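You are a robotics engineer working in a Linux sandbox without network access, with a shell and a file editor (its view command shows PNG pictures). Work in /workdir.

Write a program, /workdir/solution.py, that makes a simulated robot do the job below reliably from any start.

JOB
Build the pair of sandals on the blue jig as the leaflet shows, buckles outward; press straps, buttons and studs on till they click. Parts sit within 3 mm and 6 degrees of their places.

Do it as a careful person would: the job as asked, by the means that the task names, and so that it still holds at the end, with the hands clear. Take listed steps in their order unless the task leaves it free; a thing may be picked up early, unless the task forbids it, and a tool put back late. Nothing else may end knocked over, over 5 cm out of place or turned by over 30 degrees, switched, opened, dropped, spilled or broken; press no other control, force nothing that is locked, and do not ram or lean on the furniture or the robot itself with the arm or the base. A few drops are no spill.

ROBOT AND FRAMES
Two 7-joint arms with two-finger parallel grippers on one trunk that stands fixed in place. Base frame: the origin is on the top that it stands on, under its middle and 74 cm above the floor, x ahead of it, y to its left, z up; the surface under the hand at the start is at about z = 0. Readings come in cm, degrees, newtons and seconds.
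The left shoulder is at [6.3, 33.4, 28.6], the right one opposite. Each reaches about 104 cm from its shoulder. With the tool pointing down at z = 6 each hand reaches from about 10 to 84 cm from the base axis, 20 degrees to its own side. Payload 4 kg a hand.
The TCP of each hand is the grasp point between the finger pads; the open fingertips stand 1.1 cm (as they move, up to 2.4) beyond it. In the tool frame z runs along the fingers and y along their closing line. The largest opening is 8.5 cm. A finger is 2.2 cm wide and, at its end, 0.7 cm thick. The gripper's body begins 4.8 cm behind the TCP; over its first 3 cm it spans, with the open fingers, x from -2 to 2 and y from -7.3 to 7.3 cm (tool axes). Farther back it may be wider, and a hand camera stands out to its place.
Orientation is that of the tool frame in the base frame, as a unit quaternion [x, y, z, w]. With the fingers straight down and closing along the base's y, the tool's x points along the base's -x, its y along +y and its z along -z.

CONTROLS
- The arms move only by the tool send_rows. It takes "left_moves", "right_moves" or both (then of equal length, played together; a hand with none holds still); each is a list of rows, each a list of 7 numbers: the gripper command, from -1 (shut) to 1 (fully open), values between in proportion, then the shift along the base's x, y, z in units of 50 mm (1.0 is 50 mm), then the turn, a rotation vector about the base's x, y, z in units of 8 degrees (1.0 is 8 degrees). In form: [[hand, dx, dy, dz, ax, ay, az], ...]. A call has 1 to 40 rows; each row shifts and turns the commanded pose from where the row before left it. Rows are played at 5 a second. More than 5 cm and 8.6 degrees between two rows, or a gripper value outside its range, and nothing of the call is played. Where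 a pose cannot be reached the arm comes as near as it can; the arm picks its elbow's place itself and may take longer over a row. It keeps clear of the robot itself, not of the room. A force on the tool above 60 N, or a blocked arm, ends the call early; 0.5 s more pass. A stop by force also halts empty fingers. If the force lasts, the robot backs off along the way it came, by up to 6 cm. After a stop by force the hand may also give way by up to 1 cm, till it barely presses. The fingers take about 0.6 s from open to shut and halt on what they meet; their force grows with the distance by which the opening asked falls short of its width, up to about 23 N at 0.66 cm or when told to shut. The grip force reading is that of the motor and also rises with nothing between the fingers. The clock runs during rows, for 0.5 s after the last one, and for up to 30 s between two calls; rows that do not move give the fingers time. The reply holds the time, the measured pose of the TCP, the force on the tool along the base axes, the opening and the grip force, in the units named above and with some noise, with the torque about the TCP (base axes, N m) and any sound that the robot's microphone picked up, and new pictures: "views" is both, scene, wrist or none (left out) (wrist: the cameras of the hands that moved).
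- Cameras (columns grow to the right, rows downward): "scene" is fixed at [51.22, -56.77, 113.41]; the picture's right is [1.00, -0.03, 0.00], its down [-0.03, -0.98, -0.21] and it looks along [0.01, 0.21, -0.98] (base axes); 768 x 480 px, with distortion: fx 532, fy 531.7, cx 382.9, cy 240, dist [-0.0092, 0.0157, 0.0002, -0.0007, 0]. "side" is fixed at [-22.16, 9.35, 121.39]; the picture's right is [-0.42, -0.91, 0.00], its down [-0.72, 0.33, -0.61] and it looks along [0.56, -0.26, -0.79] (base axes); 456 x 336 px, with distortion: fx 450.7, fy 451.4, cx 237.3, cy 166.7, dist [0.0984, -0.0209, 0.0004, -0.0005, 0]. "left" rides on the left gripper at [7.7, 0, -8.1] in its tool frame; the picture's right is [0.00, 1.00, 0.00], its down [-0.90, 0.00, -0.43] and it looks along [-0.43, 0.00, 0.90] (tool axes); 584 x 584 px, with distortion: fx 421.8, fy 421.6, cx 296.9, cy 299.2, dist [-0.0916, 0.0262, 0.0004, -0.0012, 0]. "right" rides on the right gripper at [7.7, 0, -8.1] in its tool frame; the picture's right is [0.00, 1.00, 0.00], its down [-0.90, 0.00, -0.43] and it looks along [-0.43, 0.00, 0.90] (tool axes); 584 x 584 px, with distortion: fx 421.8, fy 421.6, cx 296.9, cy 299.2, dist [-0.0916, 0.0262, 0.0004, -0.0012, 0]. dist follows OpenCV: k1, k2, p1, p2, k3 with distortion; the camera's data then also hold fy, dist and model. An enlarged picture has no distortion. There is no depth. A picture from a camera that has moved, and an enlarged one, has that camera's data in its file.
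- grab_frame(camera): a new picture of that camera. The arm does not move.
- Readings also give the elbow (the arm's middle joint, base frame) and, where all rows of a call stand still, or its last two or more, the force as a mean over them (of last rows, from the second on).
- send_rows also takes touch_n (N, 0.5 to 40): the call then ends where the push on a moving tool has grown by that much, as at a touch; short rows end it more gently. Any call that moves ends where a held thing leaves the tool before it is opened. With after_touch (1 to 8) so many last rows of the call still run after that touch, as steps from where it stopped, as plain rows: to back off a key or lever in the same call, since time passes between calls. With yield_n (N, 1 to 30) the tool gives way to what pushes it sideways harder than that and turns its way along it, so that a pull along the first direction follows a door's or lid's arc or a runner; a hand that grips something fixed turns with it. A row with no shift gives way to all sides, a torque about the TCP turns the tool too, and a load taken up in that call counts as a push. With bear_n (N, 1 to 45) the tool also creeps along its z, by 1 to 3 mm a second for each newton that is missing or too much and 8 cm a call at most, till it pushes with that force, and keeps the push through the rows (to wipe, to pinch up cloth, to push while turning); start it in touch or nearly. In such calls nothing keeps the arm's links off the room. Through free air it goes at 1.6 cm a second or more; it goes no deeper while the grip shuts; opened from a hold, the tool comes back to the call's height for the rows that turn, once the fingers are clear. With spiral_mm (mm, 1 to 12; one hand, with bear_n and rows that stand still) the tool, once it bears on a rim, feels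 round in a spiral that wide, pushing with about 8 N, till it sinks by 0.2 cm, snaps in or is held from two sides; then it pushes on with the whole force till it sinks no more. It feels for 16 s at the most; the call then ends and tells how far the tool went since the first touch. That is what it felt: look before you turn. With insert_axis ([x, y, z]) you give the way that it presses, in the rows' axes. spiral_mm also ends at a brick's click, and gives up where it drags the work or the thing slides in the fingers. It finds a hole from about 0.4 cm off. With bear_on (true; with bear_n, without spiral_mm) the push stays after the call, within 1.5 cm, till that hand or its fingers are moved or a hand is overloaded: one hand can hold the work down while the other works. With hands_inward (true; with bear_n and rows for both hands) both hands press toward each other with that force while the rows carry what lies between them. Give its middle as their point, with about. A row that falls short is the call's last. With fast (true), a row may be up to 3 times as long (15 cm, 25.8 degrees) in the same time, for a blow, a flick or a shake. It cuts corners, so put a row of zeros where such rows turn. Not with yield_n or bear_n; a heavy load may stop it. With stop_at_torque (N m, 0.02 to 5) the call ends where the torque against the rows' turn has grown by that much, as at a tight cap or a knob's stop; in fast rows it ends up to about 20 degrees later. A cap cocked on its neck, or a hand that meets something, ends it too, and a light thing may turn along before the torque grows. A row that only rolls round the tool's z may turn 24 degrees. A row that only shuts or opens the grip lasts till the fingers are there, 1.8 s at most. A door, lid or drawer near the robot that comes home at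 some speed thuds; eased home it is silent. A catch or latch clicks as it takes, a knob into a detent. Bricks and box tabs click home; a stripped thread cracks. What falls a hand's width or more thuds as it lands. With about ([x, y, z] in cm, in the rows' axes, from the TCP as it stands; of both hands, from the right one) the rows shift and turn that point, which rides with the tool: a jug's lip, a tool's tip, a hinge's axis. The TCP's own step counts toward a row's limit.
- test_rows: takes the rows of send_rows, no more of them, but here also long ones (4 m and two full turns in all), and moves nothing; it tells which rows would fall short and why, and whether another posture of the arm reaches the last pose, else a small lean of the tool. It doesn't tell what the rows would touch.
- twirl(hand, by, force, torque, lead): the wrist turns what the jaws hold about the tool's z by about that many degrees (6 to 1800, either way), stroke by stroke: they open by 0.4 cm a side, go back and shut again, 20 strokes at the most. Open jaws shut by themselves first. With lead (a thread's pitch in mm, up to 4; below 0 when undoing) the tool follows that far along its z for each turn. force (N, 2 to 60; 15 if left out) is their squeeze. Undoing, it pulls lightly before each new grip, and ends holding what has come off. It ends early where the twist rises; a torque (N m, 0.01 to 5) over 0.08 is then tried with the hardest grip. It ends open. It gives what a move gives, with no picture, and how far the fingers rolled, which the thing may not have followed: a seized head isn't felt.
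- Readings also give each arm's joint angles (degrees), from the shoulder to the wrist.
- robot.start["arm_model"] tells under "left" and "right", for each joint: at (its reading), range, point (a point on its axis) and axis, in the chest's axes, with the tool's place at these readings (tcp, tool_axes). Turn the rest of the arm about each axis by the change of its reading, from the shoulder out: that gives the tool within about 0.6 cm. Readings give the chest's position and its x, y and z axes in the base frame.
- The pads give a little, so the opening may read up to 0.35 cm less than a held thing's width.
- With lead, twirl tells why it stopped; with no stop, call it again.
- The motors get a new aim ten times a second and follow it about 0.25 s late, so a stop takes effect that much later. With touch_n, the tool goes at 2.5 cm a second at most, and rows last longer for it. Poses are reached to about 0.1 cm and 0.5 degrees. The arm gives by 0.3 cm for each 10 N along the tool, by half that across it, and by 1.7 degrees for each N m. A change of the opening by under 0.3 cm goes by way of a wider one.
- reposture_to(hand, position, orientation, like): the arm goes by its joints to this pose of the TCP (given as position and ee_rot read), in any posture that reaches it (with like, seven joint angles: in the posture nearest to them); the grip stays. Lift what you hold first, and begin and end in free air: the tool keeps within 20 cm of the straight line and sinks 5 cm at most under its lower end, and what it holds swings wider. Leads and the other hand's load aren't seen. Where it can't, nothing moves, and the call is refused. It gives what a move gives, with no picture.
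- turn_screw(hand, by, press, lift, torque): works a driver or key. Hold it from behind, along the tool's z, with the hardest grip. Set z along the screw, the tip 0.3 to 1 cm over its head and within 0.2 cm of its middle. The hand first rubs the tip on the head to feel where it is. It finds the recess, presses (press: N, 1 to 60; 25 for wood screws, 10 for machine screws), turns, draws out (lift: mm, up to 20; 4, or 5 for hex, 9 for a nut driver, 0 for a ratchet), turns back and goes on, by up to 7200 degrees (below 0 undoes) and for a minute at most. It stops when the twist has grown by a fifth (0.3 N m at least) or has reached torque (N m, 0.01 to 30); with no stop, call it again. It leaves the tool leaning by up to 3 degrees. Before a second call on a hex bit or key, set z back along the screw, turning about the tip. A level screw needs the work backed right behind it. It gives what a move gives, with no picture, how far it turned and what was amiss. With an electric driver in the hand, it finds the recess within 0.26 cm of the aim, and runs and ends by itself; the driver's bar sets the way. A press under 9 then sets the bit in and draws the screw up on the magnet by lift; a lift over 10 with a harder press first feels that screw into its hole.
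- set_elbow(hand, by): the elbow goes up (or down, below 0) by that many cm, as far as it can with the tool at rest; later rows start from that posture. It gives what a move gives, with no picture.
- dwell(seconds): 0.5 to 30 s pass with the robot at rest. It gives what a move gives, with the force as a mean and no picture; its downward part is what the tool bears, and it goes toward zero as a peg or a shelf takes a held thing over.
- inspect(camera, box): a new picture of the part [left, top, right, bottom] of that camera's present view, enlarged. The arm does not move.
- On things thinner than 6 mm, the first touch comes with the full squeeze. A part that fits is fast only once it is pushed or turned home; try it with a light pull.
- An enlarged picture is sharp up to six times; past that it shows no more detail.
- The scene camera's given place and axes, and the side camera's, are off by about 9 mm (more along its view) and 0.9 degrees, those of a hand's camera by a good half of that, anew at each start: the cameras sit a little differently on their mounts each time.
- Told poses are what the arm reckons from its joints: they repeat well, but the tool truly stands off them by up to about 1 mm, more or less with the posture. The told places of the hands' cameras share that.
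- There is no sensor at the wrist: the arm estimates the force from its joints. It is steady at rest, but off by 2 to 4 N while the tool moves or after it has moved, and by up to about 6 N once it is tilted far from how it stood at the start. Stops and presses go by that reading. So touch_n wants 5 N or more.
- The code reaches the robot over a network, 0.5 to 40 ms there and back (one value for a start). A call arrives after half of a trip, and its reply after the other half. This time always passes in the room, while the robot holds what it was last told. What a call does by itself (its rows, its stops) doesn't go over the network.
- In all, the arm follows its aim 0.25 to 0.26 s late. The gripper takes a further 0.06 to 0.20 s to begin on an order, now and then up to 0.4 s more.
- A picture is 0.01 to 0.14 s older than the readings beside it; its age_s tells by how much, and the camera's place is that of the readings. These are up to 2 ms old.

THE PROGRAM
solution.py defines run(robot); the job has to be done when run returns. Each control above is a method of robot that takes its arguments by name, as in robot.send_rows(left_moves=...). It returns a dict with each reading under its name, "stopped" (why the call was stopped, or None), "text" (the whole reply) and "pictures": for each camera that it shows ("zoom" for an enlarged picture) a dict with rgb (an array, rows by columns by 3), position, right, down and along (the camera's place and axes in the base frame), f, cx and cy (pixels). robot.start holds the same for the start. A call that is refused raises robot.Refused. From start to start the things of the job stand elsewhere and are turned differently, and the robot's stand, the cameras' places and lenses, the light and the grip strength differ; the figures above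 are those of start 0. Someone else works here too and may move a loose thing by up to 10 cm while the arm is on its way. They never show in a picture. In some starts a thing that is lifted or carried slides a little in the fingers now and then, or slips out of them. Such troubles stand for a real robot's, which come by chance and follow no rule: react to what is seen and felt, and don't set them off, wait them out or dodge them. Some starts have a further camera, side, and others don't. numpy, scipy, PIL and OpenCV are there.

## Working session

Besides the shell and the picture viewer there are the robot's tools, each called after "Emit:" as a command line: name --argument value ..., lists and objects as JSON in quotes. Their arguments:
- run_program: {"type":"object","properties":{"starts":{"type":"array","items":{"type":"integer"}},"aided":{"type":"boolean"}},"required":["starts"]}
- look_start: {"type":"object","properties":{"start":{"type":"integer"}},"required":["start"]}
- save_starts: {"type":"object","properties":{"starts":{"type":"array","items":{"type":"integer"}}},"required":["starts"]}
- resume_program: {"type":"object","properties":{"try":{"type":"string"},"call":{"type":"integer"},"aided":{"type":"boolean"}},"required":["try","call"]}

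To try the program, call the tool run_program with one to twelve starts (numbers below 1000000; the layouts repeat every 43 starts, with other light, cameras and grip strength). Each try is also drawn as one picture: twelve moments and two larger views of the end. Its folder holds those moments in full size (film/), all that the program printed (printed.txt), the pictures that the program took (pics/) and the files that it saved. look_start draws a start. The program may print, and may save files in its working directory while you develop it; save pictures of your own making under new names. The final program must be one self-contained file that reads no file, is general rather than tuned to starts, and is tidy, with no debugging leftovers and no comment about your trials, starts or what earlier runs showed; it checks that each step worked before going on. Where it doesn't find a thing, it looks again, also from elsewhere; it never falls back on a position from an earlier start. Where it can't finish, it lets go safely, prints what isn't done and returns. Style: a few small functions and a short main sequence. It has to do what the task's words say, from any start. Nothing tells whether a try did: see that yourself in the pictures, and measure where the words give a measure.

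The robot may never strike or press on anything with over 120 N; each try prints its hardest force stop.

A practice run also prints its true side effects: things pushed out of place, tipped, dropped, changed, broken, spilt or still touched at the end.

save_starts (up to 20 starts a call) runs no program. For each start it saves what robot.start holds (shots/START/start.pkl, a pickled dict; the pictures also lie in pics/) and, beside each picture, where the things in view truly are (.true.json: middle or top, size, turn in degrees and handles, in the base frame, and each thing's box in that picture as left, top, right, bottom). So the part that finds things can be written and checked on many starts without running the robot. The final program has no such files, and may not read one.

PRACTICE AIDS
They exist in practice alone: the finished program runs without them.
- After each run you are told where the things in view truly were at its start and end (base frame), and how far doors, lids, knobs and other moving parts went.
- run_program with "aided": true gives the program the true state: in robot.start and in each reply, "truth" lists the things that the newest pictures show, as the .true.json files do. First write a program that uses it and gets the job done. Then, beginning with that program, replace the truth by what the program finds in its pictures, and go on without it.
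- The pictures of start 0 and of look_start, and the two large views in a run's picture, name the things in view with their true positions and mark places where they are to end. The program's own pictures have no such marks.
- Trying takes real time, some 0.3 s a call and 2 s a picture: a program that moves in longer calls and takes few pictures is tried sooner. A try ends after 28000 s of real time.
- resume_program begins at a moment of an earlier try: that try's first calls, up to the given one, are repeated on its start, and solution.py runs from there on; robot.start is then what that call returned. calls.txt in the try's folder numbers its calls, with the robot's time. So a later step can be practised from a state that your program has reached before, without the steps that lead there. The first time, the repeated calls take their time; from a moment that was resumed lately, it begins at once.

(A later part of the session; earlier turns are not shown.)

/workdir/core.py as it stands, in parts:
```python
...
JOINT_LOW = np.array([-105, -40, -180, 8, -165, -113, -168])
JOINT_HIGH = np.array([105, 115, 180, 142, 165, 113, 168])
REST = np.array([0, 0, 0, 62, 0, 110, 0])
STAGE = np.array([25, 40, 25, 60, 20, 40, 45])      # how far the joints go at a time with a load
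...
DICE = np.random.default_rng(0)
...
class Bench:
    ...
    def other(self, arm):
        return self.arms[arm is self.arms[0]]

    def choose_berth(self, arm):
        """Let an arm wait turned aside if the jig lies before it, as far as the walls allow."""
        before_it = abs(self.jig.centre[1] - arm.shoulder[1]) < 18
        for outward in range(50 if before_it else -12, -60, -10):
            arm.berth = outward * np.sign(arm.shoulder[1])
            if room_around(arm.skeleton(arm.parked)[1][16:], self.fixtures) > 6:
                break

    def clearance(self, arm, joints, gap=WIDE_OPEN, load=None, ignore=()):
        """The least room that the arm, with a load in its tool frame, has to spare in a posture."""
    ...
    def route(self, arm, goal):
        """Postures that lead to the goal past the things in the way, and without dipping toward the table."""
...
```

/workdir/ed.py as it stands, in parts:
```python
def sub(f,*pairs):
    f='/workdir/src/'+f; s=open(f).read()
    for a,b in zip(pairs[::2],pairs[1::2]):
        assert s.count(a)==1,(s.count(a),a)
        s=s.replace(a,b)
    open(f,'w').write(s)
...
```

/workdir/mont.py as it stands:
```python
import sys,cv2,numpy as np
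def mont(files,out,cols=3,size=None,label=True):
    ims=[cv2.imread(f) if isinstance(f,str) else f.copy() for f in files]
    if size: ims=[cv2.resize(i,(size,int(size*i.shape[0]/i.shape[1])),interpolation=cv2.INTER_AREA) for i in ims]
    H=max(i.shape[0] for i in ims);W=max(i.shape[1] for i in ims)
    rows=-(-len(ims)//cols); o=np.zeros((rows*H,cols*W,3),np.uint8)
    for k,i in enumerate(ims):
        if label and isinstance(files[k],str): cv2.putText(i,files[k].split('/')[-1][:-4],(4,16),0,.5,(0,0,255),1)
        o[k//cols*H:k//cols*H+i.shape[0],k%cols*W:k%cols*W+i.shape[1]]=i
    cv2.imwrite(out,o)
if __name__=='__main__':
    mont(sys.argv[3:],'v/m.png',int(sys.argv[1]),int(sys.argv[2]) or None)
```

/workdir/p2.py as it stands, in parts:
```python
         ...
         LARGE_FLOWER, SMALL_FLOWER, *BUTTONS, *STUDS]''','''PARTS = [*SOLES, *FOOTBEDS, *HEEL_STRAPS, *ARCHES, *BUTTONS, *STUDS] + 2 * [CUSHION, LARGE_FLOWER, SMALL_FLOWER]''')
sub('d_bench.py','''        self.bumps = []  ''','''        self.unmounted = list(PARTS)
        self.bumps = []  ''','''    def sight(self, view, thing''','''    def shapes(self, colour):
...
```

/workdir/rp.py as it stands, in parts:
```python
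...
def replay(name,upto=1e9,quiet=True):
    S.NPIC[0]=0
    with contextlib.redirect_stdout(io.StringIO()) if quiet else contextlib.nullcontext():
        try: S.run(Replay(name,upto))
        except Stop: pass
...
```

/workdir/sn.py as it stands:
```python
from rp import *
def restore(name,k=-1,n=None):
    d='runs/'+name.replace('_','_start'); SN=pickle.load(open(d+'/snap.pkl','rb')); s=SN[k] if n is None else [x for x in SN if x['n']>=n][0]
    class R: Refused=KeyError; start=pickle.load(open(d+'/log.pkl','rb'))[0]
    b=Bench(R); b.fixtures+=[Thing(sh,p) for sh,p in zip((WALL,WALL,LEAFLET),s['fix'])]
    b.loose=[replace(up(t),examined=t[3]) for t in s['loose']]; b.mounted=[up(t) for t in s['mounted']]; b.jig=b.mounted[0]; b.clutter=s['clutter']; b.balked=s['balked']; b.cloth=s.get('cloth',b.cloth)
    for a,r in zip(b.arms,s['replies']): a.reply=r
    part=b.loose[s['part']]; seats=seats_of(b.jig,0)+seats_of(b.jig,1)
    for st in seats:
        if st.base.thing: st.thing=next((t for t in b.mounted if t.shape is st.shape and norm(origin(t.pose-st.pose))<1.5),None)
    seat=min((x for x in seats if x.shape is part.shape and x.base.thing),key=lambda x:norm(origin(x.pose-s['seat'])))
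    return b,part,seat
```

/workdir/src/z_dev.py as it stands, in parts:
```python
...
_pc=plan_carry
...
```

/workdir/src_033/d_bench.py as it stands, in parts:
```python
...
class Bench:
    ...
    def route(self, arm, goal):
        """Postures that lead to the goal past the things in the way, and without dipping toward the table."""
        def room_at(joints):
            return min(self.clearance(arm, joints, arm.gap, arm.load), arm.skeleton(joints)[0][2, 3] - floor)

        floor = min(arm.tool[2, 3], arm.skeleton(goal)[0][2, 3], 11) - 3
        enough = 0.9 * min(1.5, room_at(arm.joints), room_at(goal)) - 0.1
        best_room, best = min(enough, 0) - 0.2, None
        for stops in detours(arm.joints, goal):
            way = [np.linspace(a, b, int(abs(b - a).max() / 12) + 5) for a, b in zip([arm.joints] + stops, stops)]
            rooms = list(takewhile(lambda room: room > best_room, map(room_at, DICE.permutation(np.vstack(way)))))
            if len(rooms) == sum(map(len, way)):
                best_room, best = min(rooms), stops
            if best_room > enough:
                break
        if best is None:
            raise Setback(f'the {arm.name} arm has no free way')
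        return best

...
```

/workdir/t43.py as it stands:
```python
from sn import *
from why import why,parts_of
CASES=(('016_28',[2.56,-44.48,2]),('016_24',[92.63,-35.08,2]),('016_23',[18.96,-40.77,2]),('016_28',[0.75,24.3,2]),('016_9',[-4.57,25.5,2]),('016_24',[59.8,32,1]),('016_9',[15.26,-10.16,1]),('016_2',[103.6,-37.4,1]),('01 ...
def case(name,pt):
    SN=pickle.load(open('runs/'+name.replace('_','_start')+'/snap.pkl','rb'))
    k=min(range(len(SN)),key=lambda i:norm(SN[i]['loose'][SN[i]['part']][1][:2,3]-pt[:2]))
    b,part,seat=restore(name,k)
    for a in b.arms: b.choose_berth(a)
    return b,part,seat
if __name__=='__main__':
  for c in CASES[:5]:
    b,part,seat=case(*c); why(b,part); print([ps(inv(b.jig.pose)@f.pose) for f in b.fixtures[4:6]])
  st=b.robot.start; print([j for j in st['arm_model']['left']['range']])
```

```bash
cd /workdir && cat > t112.py <<'E'
from t43 import *
import time
old=S.detours
def new(start, goal):
    def drawn(joints, share, scatter=0):
        toward = (REST - joints) * [0, 1, 1, 1, 1, 1, 0] + DICE.normal(size=7) * scatter * [2, 1, 0, 1, 2, 1, 3]
        return np.clip(joints + share * toward, JOINT_LOW, JOINT_HIGH)
    yield [goal]
    for share in 0.1, 0.25, 0.5, 1:
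        yield [drawn((start + goal) / 2, share), goal]
        yield [drawn(start, share), drawn(goal, share), goal]
    for first, second in DICE.uniform(0.1, 1, (80, 2)):
        shares = np.clip(DICE.uniform(-0.5, 1.2, (3, 7)), 0, 1)
        yield [start + shares[0] * (goal - start), goal]
        yield [start + shares[1] * (REST - start), goal + shares[2] * (REST - goal), goal]
        yield [drawn(start, first, 20), drawn(goal, second, 20), goal]
        yield [drawn(start, first / 2, 30), drawn(start, 1), drawn(goal, 1), drawn(goal, second / 2, 30), goal]
for nm,n,w in ('033_104',243,1),('033_106',421,0),('033_111',472,1),('033_112',350,1),('033_112',519,1):
        b,part,seat=restore(nm,n=n)
        for a in b.arms: b.choose_berth(a)
        pick,put=S._pc(b,part,seat); arm=pick.arm
        a,goal=((b.other(arm),b.other(arm).parked),(arm,pick.joints))[w]
        for S.detours in old,new:
            t=time.time(); o=[]
            for _ in range(6):
                try:
                    st=b.route(a,goal); o.append('%d:%.1f'%(len(st),min(b.clearance(a,q) for u,v in zip([a.joints]+st,st) for q in np.linspace(u,v,25))))
                except Setback: o.append('-')
            print(nm,o,'%.1f'%((time.time()-t)/6))
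E
python3 t112.py
```

```text
033_104 ['3:0.0', '-', '-', '-', '5:-0.2', '-'] 1.6
033_104 ['2:0.7', '3:0.7', '3:0.6', '2:0.6', '2:0.7', '3:0.7'] 0.5
033_106 ['3:0.0', '5:1.2', '-', '3:0.8', '5:0.2', '5:1.1'] 1.9
033_106 ['3:2.9', '3:1.4', '3:2.2', '2:4.2', '3:3.8', '2:3.8'] 0.4
033_111 ['3:1.0', '-', '-', '-', '5:0.4', '3:2.0'] 1.0
033_111 ['3:2.0', '3:2.0', '3:2.0', '3:2.0', '3:2.0', '3:2.0'] 0.5
033_112 ['-', '-', '3:1.4', '-', '3:0.5', '3:3.7'] 1.7
033_112 ['2:2.2', '2:1.9', '2:1.9', '2:1.8', '2:1.9', '2:2.9'] 0.8
033_112 ['3:1.6', '-', '3:-0.3', '3:1.2', '-', '-'] 2.3
033_112 ['2:1.6', '3:1.4', '2:1.3', '3:1.6', '2:1.6', '2:1.6'] 1.5
```

```bash
cd /workdir && python3 - <<'E'
from ed import *
sub('d_bench.py','''    for first, second in DICE.uniform(0.1, 1, (80, 2)):
''','''    for first, second in DICE.uniform(0.1, 1, (80, 2)):
        yield [partway(start, goal), goal]
        yield [partway(start, REST), partway(goal, REST), goal]
''','''    yield [goal]
''','''    def partway(joints, toward):
        return joints + np.clip(DICE.uniform(-0.5, 1.2, 7), 0, 1) * (toward - joints)

    yield [goal]
''','int(abs(b - a).max() / 12) + 5','int(abs((b - a) / STAGE).max() * 4) + 5')
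E
sh build.sh; sed -i 's/for S.detours in old,new:/for S.detours in old,:/' t112.py; python3 t112.py; sed -n 75,400p src/a_shapes.py
```

```text
033_104 ['3:0.7', '2:0.5', '2:0.7', '2:0.7', '3:0.7', '3:0.7'] 0.5
033_106 ['3:1.9', '2:2.2', '3:3.6', '3:1.9', '5:2.7', '3:1.7'] 0.5
033_111 ['3:2.0', '3:2.0', '3:1.7', '3:2.0', '3:2.0', '3:2.0'] 0.4
033_112 ['2:2.5', '2:1.3', '2:2.4', '2:2.0', '2:1.3', '2:2.6'] 0.4
033_112 ['2:1.6', '2:1.6', '2:1.6', '2:1.6', '2:1.6', '2:1.5'] 1.0


def block(low, high):
    return np.array(list(product(*zip(low, high))), float)


def circle(radius, centre, count=32):
    return np.array([centre + radius * heading(a) for a in np.arange(count) * 360 / count])


def lathe(*profile):
    """The corners of a round body, from pairs of radius and height."""
    return np.vstack([circle(radius, height * Z) for radius, height in profile])


def smooth_loop(points, height, count):
    points = np.vstack([points, points[:1]])
    run = np.r_[0, np.cumsum(norm(np.diff(points, axis=0), axis=1))]
    spline = CubicSpline(run, points, bc_type='periodic')
    return np.c_[spline(np.linspace(0, run[-1], count, endpoint=False)), np.full(count, height)]


# ---------------------------------------------------------------- the parts

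@dataclass
class Grip:
    """Where the fingers take a part, in the part's own frame."""
    point: tuple            # midway between the spots that the pads bear on
    angle: float            # heading of the closing line
    width: float
    depth: float            # how far below the point the fingertips reach
    span: float = 0.0       # over what length the pads have to bear
    risk: float = 0.0       # a cost for grips that are second choice
    mounts: bool = True     # False: good only for bringing the part nearer
    leans: tuple = (0, 181)     # how far the part may be tipped over


@dataclass(eq=False)
class Shape:
    """A kind of thing. Its frame lies under it, y toward the toe, x outward on the right foot."""
    name: str
    colour: str
    solids: list                # convex pieces, as their corners
    rims: np.ndarray = None     # edges of a flat top; without them the silhouette is used
    grips: list = field(default_factory=list)
    period: float = 360         # a turn by this much changes nothing
    levels: tuple = (0.0,)      # heights at which it is laid out
    buckle: np.ndarray = None
    under_edge: tuple = None    # radii just on and just off the flat underside of a round part
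    lie: np.ndarray = field(default_factory=frame)      # its pose when it shows this colour and these rims

    @cached_property
    def corners(self):
        return np.vstack(self.solids)

    @cached_property
    def centre(self):
        return (self.corners.min(0) + self.corners.max(0)) / 2

    @cached_property
    def size(self):
        return np.ptp(self.corners, axis=0)

    @cached_property
    def boxes(self):
        """Low and high corners of boxes that cover the thing and the space under it as it is laid out."""
        pieces = [self.corners] if self.rims is None else self.solids
        return np.array([[piece.min(0) - self.levels[0] * Z, piece.max(0)] for piece in pieces])

    @cached_property
    def mirrored(self):
        flip = np.array([-1, 1, 1])
        return replace(
            self, name=self.name.replace('right', 'left'),
            solids=[solid * flip for solid in self.solids],
            rims=None if self.rims is None else self.rims * np.r_[flip, flip, 1],
            grips=[replace(g, point=g.point * flip, angle=-g.angle) for g in self.grips],
            buckle=None if self.buckle is None else self.buckle * flip)


def rim(loop, wall=0.0, offset=0.0):
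    """Rows of point, outward normal and depth of like-coloured wall; holes run clockwise."""
    outward = unit(np.cross(np.roll(loop, -1, 0) - np.roll(loop, 1, 0), Z))
    return np.c_[loop + offset * outward, outward, np.full(len(loop), wall)]


def oblong(centre, width, length, spacing):
    corners = centre + np.array([[1, -1, 0], [1, 1, 0], [-1, 1, 0], [-1, -1, 0]]) * [width / 2, length / 2, 0]
    return np.vstack([np.linspace(a, b, round(norm(b - a) / spacing), endpoint=False)
                      for a, b in zip(corners, np.roll(corners, -1, 0))])


def slabs(loop):
    """Convex slices of the body under a flat outline."""
    cuts = loop[:, 1].max() * np.sin(np.radians(range(-90, 91, 20)))
    tops = [loop[(loop[:, 1] > a - 0.2) & (loop[:, 1] < b + 0.2)] for a, b in zip(cuts, cuts[1:])]
    return [np.vstack([top, top * [1, 1, 0]]) for top in tops]


def section(centre, across, along, width, thickness=0.35, bevel=0.09):
    """The bevelled cross-section of a strap."""
    return np.array([centre + i * (thickness / 2 - a) * across + j * (width / 2 - b) * along
                     for i, j, (a, b) in product((1, -1), (1, -1), ((bevel, 0), (0, bevel)))])


def band(path, along, width):
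    across = unit(np.cross(np.gradient(path, axis=0), along))
    cuts = [section(point, normal, along, width) for point, normal in zip(path, across)]
    return [np.vstack(pair) for pair in zip(cuts, cuts[1:])]


def leg(foot, across, along, width, height):
    return np.vstack([section(foot, across, along, width - 0.18, 0.18, 0.04),
                      section(foot + 0.25 * Z, across, along, width),
                      section(foot + height * Z, across, along, width)])


def leg_grips(foot, height):
    """Pinches on either leg of a strap that has fallen over."""
    return [Grip(side * foot + height * Z, angle, width, 0.5, risk=250, mounts=False, leans=(45, 135))
            for side in (1, -1) for angle, width in ((0, 0.4), (90, 1.5))]


def half_oval(power):
    angle = np.linspace(0, np.pi, 19)
    radius = (abs(np.cos(angle)) ** power + np.sin(angle) ** power) ** (-1 / power)
    return radius * np.cos(angle), radius * np.sin(angle)


JIG_LINE = np.array([
    [0.09, -8.59], [1.61, -8.28], [2.64, -7.29], [3.13, -5.2], [3.12, -2.8], [3.34, -0.41], [3.81, 1.99],
    [4.01, 3.82], [3.58, 6.1], [2.59, 7.97], [1.03, 8.99], [-0.65, 9.23], [-2.28, 8.56], [-3.34, 6.9],
    [-3.69, 4.71], [-3.48, 2.62], [-2.92, 0.22], [-2.76, -2.19], [-2.84, -4.89], [-2.5, -7.12], [-1.45, -8.26]])
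SOLE_LINE = np.array([
    [-0.15, -9.02], [1.43, -8.71], [2.49, -7.68], [2.97, -5.55], [2.97, -3.14], [3.19, -0.76], [3.68, 1.64],
    [3.88, 3.47], [3.5, 5.77], [2.53, 7.67], [0.97, 8.76], [-0.76, 9.01], [-2.45, 8.34], [-3.5, 6.62],
    [-3.85, 4.42], [-3.64, 2.33], [-3.08, -0.08], [-2.94, -2.49], [-3.03, -5.19], [-2.75, -7.43], [-1.72, -8.65]])
BED_LINE = np.array([
    [-0.05, -8.05], [1.17, -7.76], [1.8, -6.91], [2.02, -5.4], [2.03, -3.4], [2.18, -1.2], [2.56, 0.71],
    [2.98, 3.2], [2.66, 5.48], [1.85, 7.05], [0.8, 7.83], [-0.6, 8.05], [-1.8, 7.55], [-2.52, 6.29],
    [-2.83, 4.3], [-2.59, 2.3], [-2.05, 0.11], [-1.91, -2.2], [-2.0, -4.6], [-1.97, -6.6], [-1.35, -7.72]])
SLOTS = [(-3.236, 4.518), (3.252, 3.694), (-2.412, -0.274), (2.496, -1.095), (-2.433, -4.824), (2.388, -5.341)]
POCKET = np.array([-0.005, -5.87, 0])


def jig_shape():
    line = smooth_loop(JIG_LINE + [6, 0], 1.0, 90)
    rims = [rim(loop[::way], offset=-0.118) for loop in (line, line * [-1, 1, 1]) for way in (1, -1)]
    rims.append(rim(oblong([0, 0.25, 0.86], 24.6, 22.6, 1.5), wall=0.86))
    return Shape('jig', 'blue', [block((-12.3, -11.05, 0), (12.3, 11.55, 1.0))], np.vstack(rims))


def sole_shape():
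    loop = smooth_loop(SOLE_LINE, 1.7, 200)
    slots = [oblong([x, y, 1.7], 0.46, 1.6, 0.12) for x, y in SLOTS] + [oblong([-0.035, -8.381, 1.7], 1.3, 0.46, 0.12)]
    rims = np.vstack([rim(loop - 0.05 * Z)] + [rim(slot[::-1]) for slot in slots])
    grips = [Grip((0.02, y, 1.15), 0, 6.1, 0.55) for y in (-3, -4.3)]
    grips.append(Grip((0, 3.95, 1.15), -7, 7.8, 0.55, risk=150, mounts=False))
    grips += [replace(grip, point=grip.point + 0.3 * Z, depth=0.25, risk=grip.risk + 120) for grip in grips]
    return Shape('right sole', 'white', slabs(loop), rims, grips)


def overturned(sole):
    """A sole as it looks once it has landed on its face."""
    return replace(sole, name=f'overturned {sole.name}', colour='amber', lie=frame(1.7 * Z, 180 * Y),
                   rims=rim(smooth_loop(SOLE_LINE, 0.05, 200), wall=-0.25))


def footbed_shape():
    loop = smooth_loop(BED_LINE, 0.6, 240)
    x, y = loop[:, 0], loop[:, 1]
    loop[:, 0] = np.clip(x, np.where(y < 0.85, -2.01, x), np.where(y < 0, 2.19, np.inf))
    holes = circle(1.19, POCKET + 0.6 * Z, 48), circle(0.37, [-0.24, 6.51, 0.6], 16)
    rims = np.vstack([rim(loop, 0.6)] + [rim(hole[::-1], 0.6) for hole in holes])
    grips = [Grip((0.04, -3.4, 0.45), 0, 4.15, 0.3), Grip((0.07, 3.75, 0.45), -9, 5.9, 0.3, risk=100, mounts=False)]
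    return Shape('right footbed', 'teal', slabs(loop), rims, grips, levels=(1.7, 0.0))


def arch_shape(name, half_span, crown, post):
    x, z = half_oval(2.66)
    x, z = np.r_[1, x, -1], np.r_[1.35, 1.73 + (crown - 1.73) * z, 1.35]
    foot = np.array([half_span, -0.405, 0])
    solids = band(np.outer(x, foot) + np.outer(z, Z), Y, 1.8)
    solids += [leg(foot, X, Y, 1.48, 1.35), leg(-foot, X, Y, 1.48, 1.35), lathe((0.7, crown), (0.7, crown + 0.25)),
               lathe((0.24, crown + 0.25), (0.24, post - 0.2), (0.17, post))]
    skew = np.degrees(np.arctan2(foot[1], foot[0]))
    grips = [Grip((0.14, 0, 1.95), 0, 2 * half_span + 0.61, 0.65),
             Grip((0, 0, crown - 0.1), 90 + skew, 1.8, 0.7, risk=20, mounts=False)]
    grips += [Grip((0, 0, crown + 0.7), a, 0.48, 0.25, risk=150, mounts=False, leans=(0, 30)) for a in range(0, 180, 6)]
    return Shape(name, 'pink', solids, grips=grips + leg_grips(foot, 0.3), buckle=foot + [0.25, 0, 1.95])


def heel_shape():
    x, y = half_oval(2.14)
    foot, back = np.array([2.42, -0.26, 0]), np.array([-0.015, -3.3, 0])
    path = np.vstack([foot + 0.75 * Y, np.c_[2.41 * x, -0.64 - 2.66 * y, 0 * x], 0.75 * Y - foot]) + 4.4 * Z
    solids = band(path, Z, 1.6) + [leg(foot, X, Y, 1.48, 4.4), leg(-foot, X, Y, 1.48, 4.4), leg(back, Y, X, 1.18, 4.4)]
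    grips = [Grip((0.14, -0.2, 4.4), 0, 5.44, 1.6)]
    grips += [Grip(path[k], 10 - 10 * k, 0.5, 0.6, risk=100, mounts=False) for k in (6, 8, 10, 12, 14, 16, 19)]
    return Shape('right heel strap', 'pink', solids, grips=grips + leg_grips(foot, 1.6), buckle=foot + [0.25, 0, 4.4])


def flower_shape(name, colour, radius):
    reach, petal, profile = 0.635 * radius, 0.365 * radius, ((0.94, 0), (1, 0.12), (1, 0.35), (0.9, 0.5))
    solids = [np.vstack([circle(k * petal, k * reach * heading(a) + z * Z) for k, z in profile]) for a in range(0, 360, 60)]
    grips = [Grip(0.2 * Z, a, 1.83 * radius + 0.05, 0.22, reach + 0.3) for a in (30, 90, 150)]
    grips += [Grip(0.2 * Z, a, 2 * radius, 0.22, risk=120) for a in (0, 60, 120)]
    return Shape(name, colour, solids + [lathe((reach, 0), (reach, 0.5))], grips=grips, period=60, levels=(1.7, 0.0),
                 under_edge=(0.92 * radius, 0.965 * radius))


def round_shape(name, colour, grip_height, under_edge, profile):
    width = 2 * max(radius for radius, _ in profile)
    grips = [Grip(grip_height * Z, a, width, 0.25) for a in range(0, 180, 15)]
    return Shape(name, colour, [lathe(*profile)], grips=grips, period=30, under_edge=under_edge)


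def cap_shape(name, colour, radius):
    profile = (radius, 0), (radius, 0.85), (0.83 * radius, 1.08), (0.3 * radius, 1.21)
    return round_shape(name, colour, 0.55, (0.42, 0.2), profile)


def pair(shape):
    return shape.mirrored, shape


WALL = Shape('wall', 'green', [block((-150, 0, -50), (150, 30, 150))], rim(oblong([0, 50, 0], 100, 100, 3))[-31:-1])
LEAFLET = Shape('leaflet', 'white', [block((-21.6, 0, -14), (21.6, 30.5, 0.4))], rim(oblong([0, 14.85, 0], 42, 29.7, 3)))
SPOT = Shape('spot', 'black', [np.zeros((1, 3))], grips=[Grip(0 * Z, a, 0, 0) for a in range(0, 180, 20)])
JIG = jig_shape()
SOLES = pair(sole_shape())
OVERTURNED = dict(zip(SOLES, pair(overturned(SOLES[1]))))
CUSHION = round_shape('heel cushion', 'amber', 1.0, (0.9, 1.02), ((1.0, 0), (1.105, 0.25), (1.105, 1.13), (0.5, 1.29)))
FOOTBEDS = pair(footbed_shape())
HEEL_STRAPS = pair(heel_shape())
MIDDLE_STRAPS = pair(arch_shape('right middle strap', 2.465, 5.77, 6.7))
TOE_STRAPS = pair(arch_shape('right toe strap', 3.255, 4.27, 6.2))
ARCHES = MIDDLE_STRAPS + TOE_STRAPS
LARGE_FLOWER = flower_shape('large flower', 'white', 1.7)
SMALL_FLOWER = flower_shape('small flower', 'purple', 1.2)
BUTTONS = cap_shape('yellow button', 'amber', 0.7), cap_shape('green button', 'green', 0.7)
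STUDS = cap_shape('yellow stud', 'amber', 1.0), cap_shape('green stud', 'green', 1.0)
CLICKING = HEEL_STRAPS + ARCHES + BUTTONS + STUDS
PARTS = [*SOLES, *FOOTBEDS, *CLICKING] + 2 * [CUSHION, LARGE_FLOWER, SMALL_FLOWER]


@dataclass(eq=False)
class Thing:
    shape: Shape
    pose: np.ndarray
    support: float = 0.0        # the share of its edges that were found where they belong
    examined: bool = False

    @property
    def credible(self):
        """Whether it fits well enough to count as found."""
        easily_mistaken = self.shape.period == 30 and lean(self.pose) > 1
        return self.support > (0.4 if self.shape.buckle is not None else 0.66 if easily_mistaken else 0.55)

    @property
    def certain(self):
        """Whether it fits so well that nothing else needs to be tried."""
        return self.support > {360: 0.65, 60: 0.78, 30: 0.9}[self.shape.period]

    @property
    def centre(self):
        return apply(self.pose, self.shape.centre)

    @property
    def corners(self):
        return apply(self.pose, self.shape.corners)

    def turned(self, turn):
        return replace(self, pose=frame(self.centre, turn) @ frame(-self.centre) @ self.pose)

    def leaning(self, angle):
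        return self.turned((lean(self.pose) - angle) * unit(np.cross(self.pose[:3, 2], Z)))
```

```bash
cd /workdir && python3 - <<'E' 2>&1 | grep -vE 'fit #|repo' | cut -c1-200 | head -40
from rp import *
replay('033_start108',75,False)
E
```

```text
CAL right 0.98 [ 33.34 -12.49  -0.  ] [ -0.    0.  -89.9] [-0.03  0.21 -0.55] [-0.2  0.4  0.8] [ 0. -0.  0. -0.  0. -0.  0.]
CAL left 0.91 [ 33.28 -12.51  -0.  ] [ -0.    0.  -89.8] [ 0.13 -0.42 -0.57] [ 0.1 -0.  -0.3] [-0.  0.  0.  0.  0. -0.  0.]
  see #49 #47 left sole (1.00) -> left sole [17.57  4.93 -0.  ] [  0.   0. -95.] 0.85 cpu 0.3
PLAN left sole [17.57  4.93 -0.  ] [  0.   0. -95.] 0.85 left tilt 0 cost 33 6 home cpu 0.3
   #51 t114 send l p[14.56  5.24  4.25] F[-1. -1. -1.] gap 7.03  
   #53 t116 send l p[14.57  5.23  2.41] F[0. 0. 0.] gap 7.03  
   #54 t117 send l p[14.57  5.22  2.44] F[0. 0. 0.] gap 6.09  
  load #55 [-0.02  0.05 -0.  ] [-0.   0.  -0.5] 0.95
   #56 t119 send l p[14.54  5.22 12.93] F[-0.  0. -1.] gap 6.09  
   #57 t122 send l p[30.57 -6.3  12.92] F[-0. -1. -0.] gap 6.09  
  load #59 [0. 0. 0.] [-0. -0. -0.] 1.04
   #60 t127 send l p[30.56 -6.31  5.31] F[-0. -3.  0.] gap 6.09  
  load #61 [-0. -0.  0.] [-0. -0. -0.] 1.06
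   #62 t128 send l p[30.6  -6.34  4.91] F[ 0. -2. -1.] gap 6.09  
   #63 t131 send l p[30.61 -6.32  3.47] F[-0.  0.  4.] gap 6.09  
  INS left sole OK #61 [-0.02  0.02] 0.02/4
   #64 t132 send l p[30.57 -6.35  3.32] F[ 0. -2.  1.] gap 7.03  
   #65 t134 send l p[30.54 -6.37 12.91] F[ 1. -1. -0.] gap 7.07  
   #66 t136 send l p[30.54 -6.37 12.9 ] F[ 1. -1. -0.] gap 8.50  
  HOME #69 left sole [-0.    0.02  0.02] [ 0.1  0.2 -0.1] dz 0.04 sup 0.93
  see #71 #74 right sole (0.98) -> right sole [ 29.69 -33.24  -0.  ] [ -0.   -0.  -90.8] 0.80 cpu 4.4
PLAN right sole [ 29.69 -33.24  -0.  ] [ -0.   -0.  -90.8] 0.8 left tilt 0 cost 18 9 home cpu 0.1
END sim 156 real 36 cpu 37 pics 30
```

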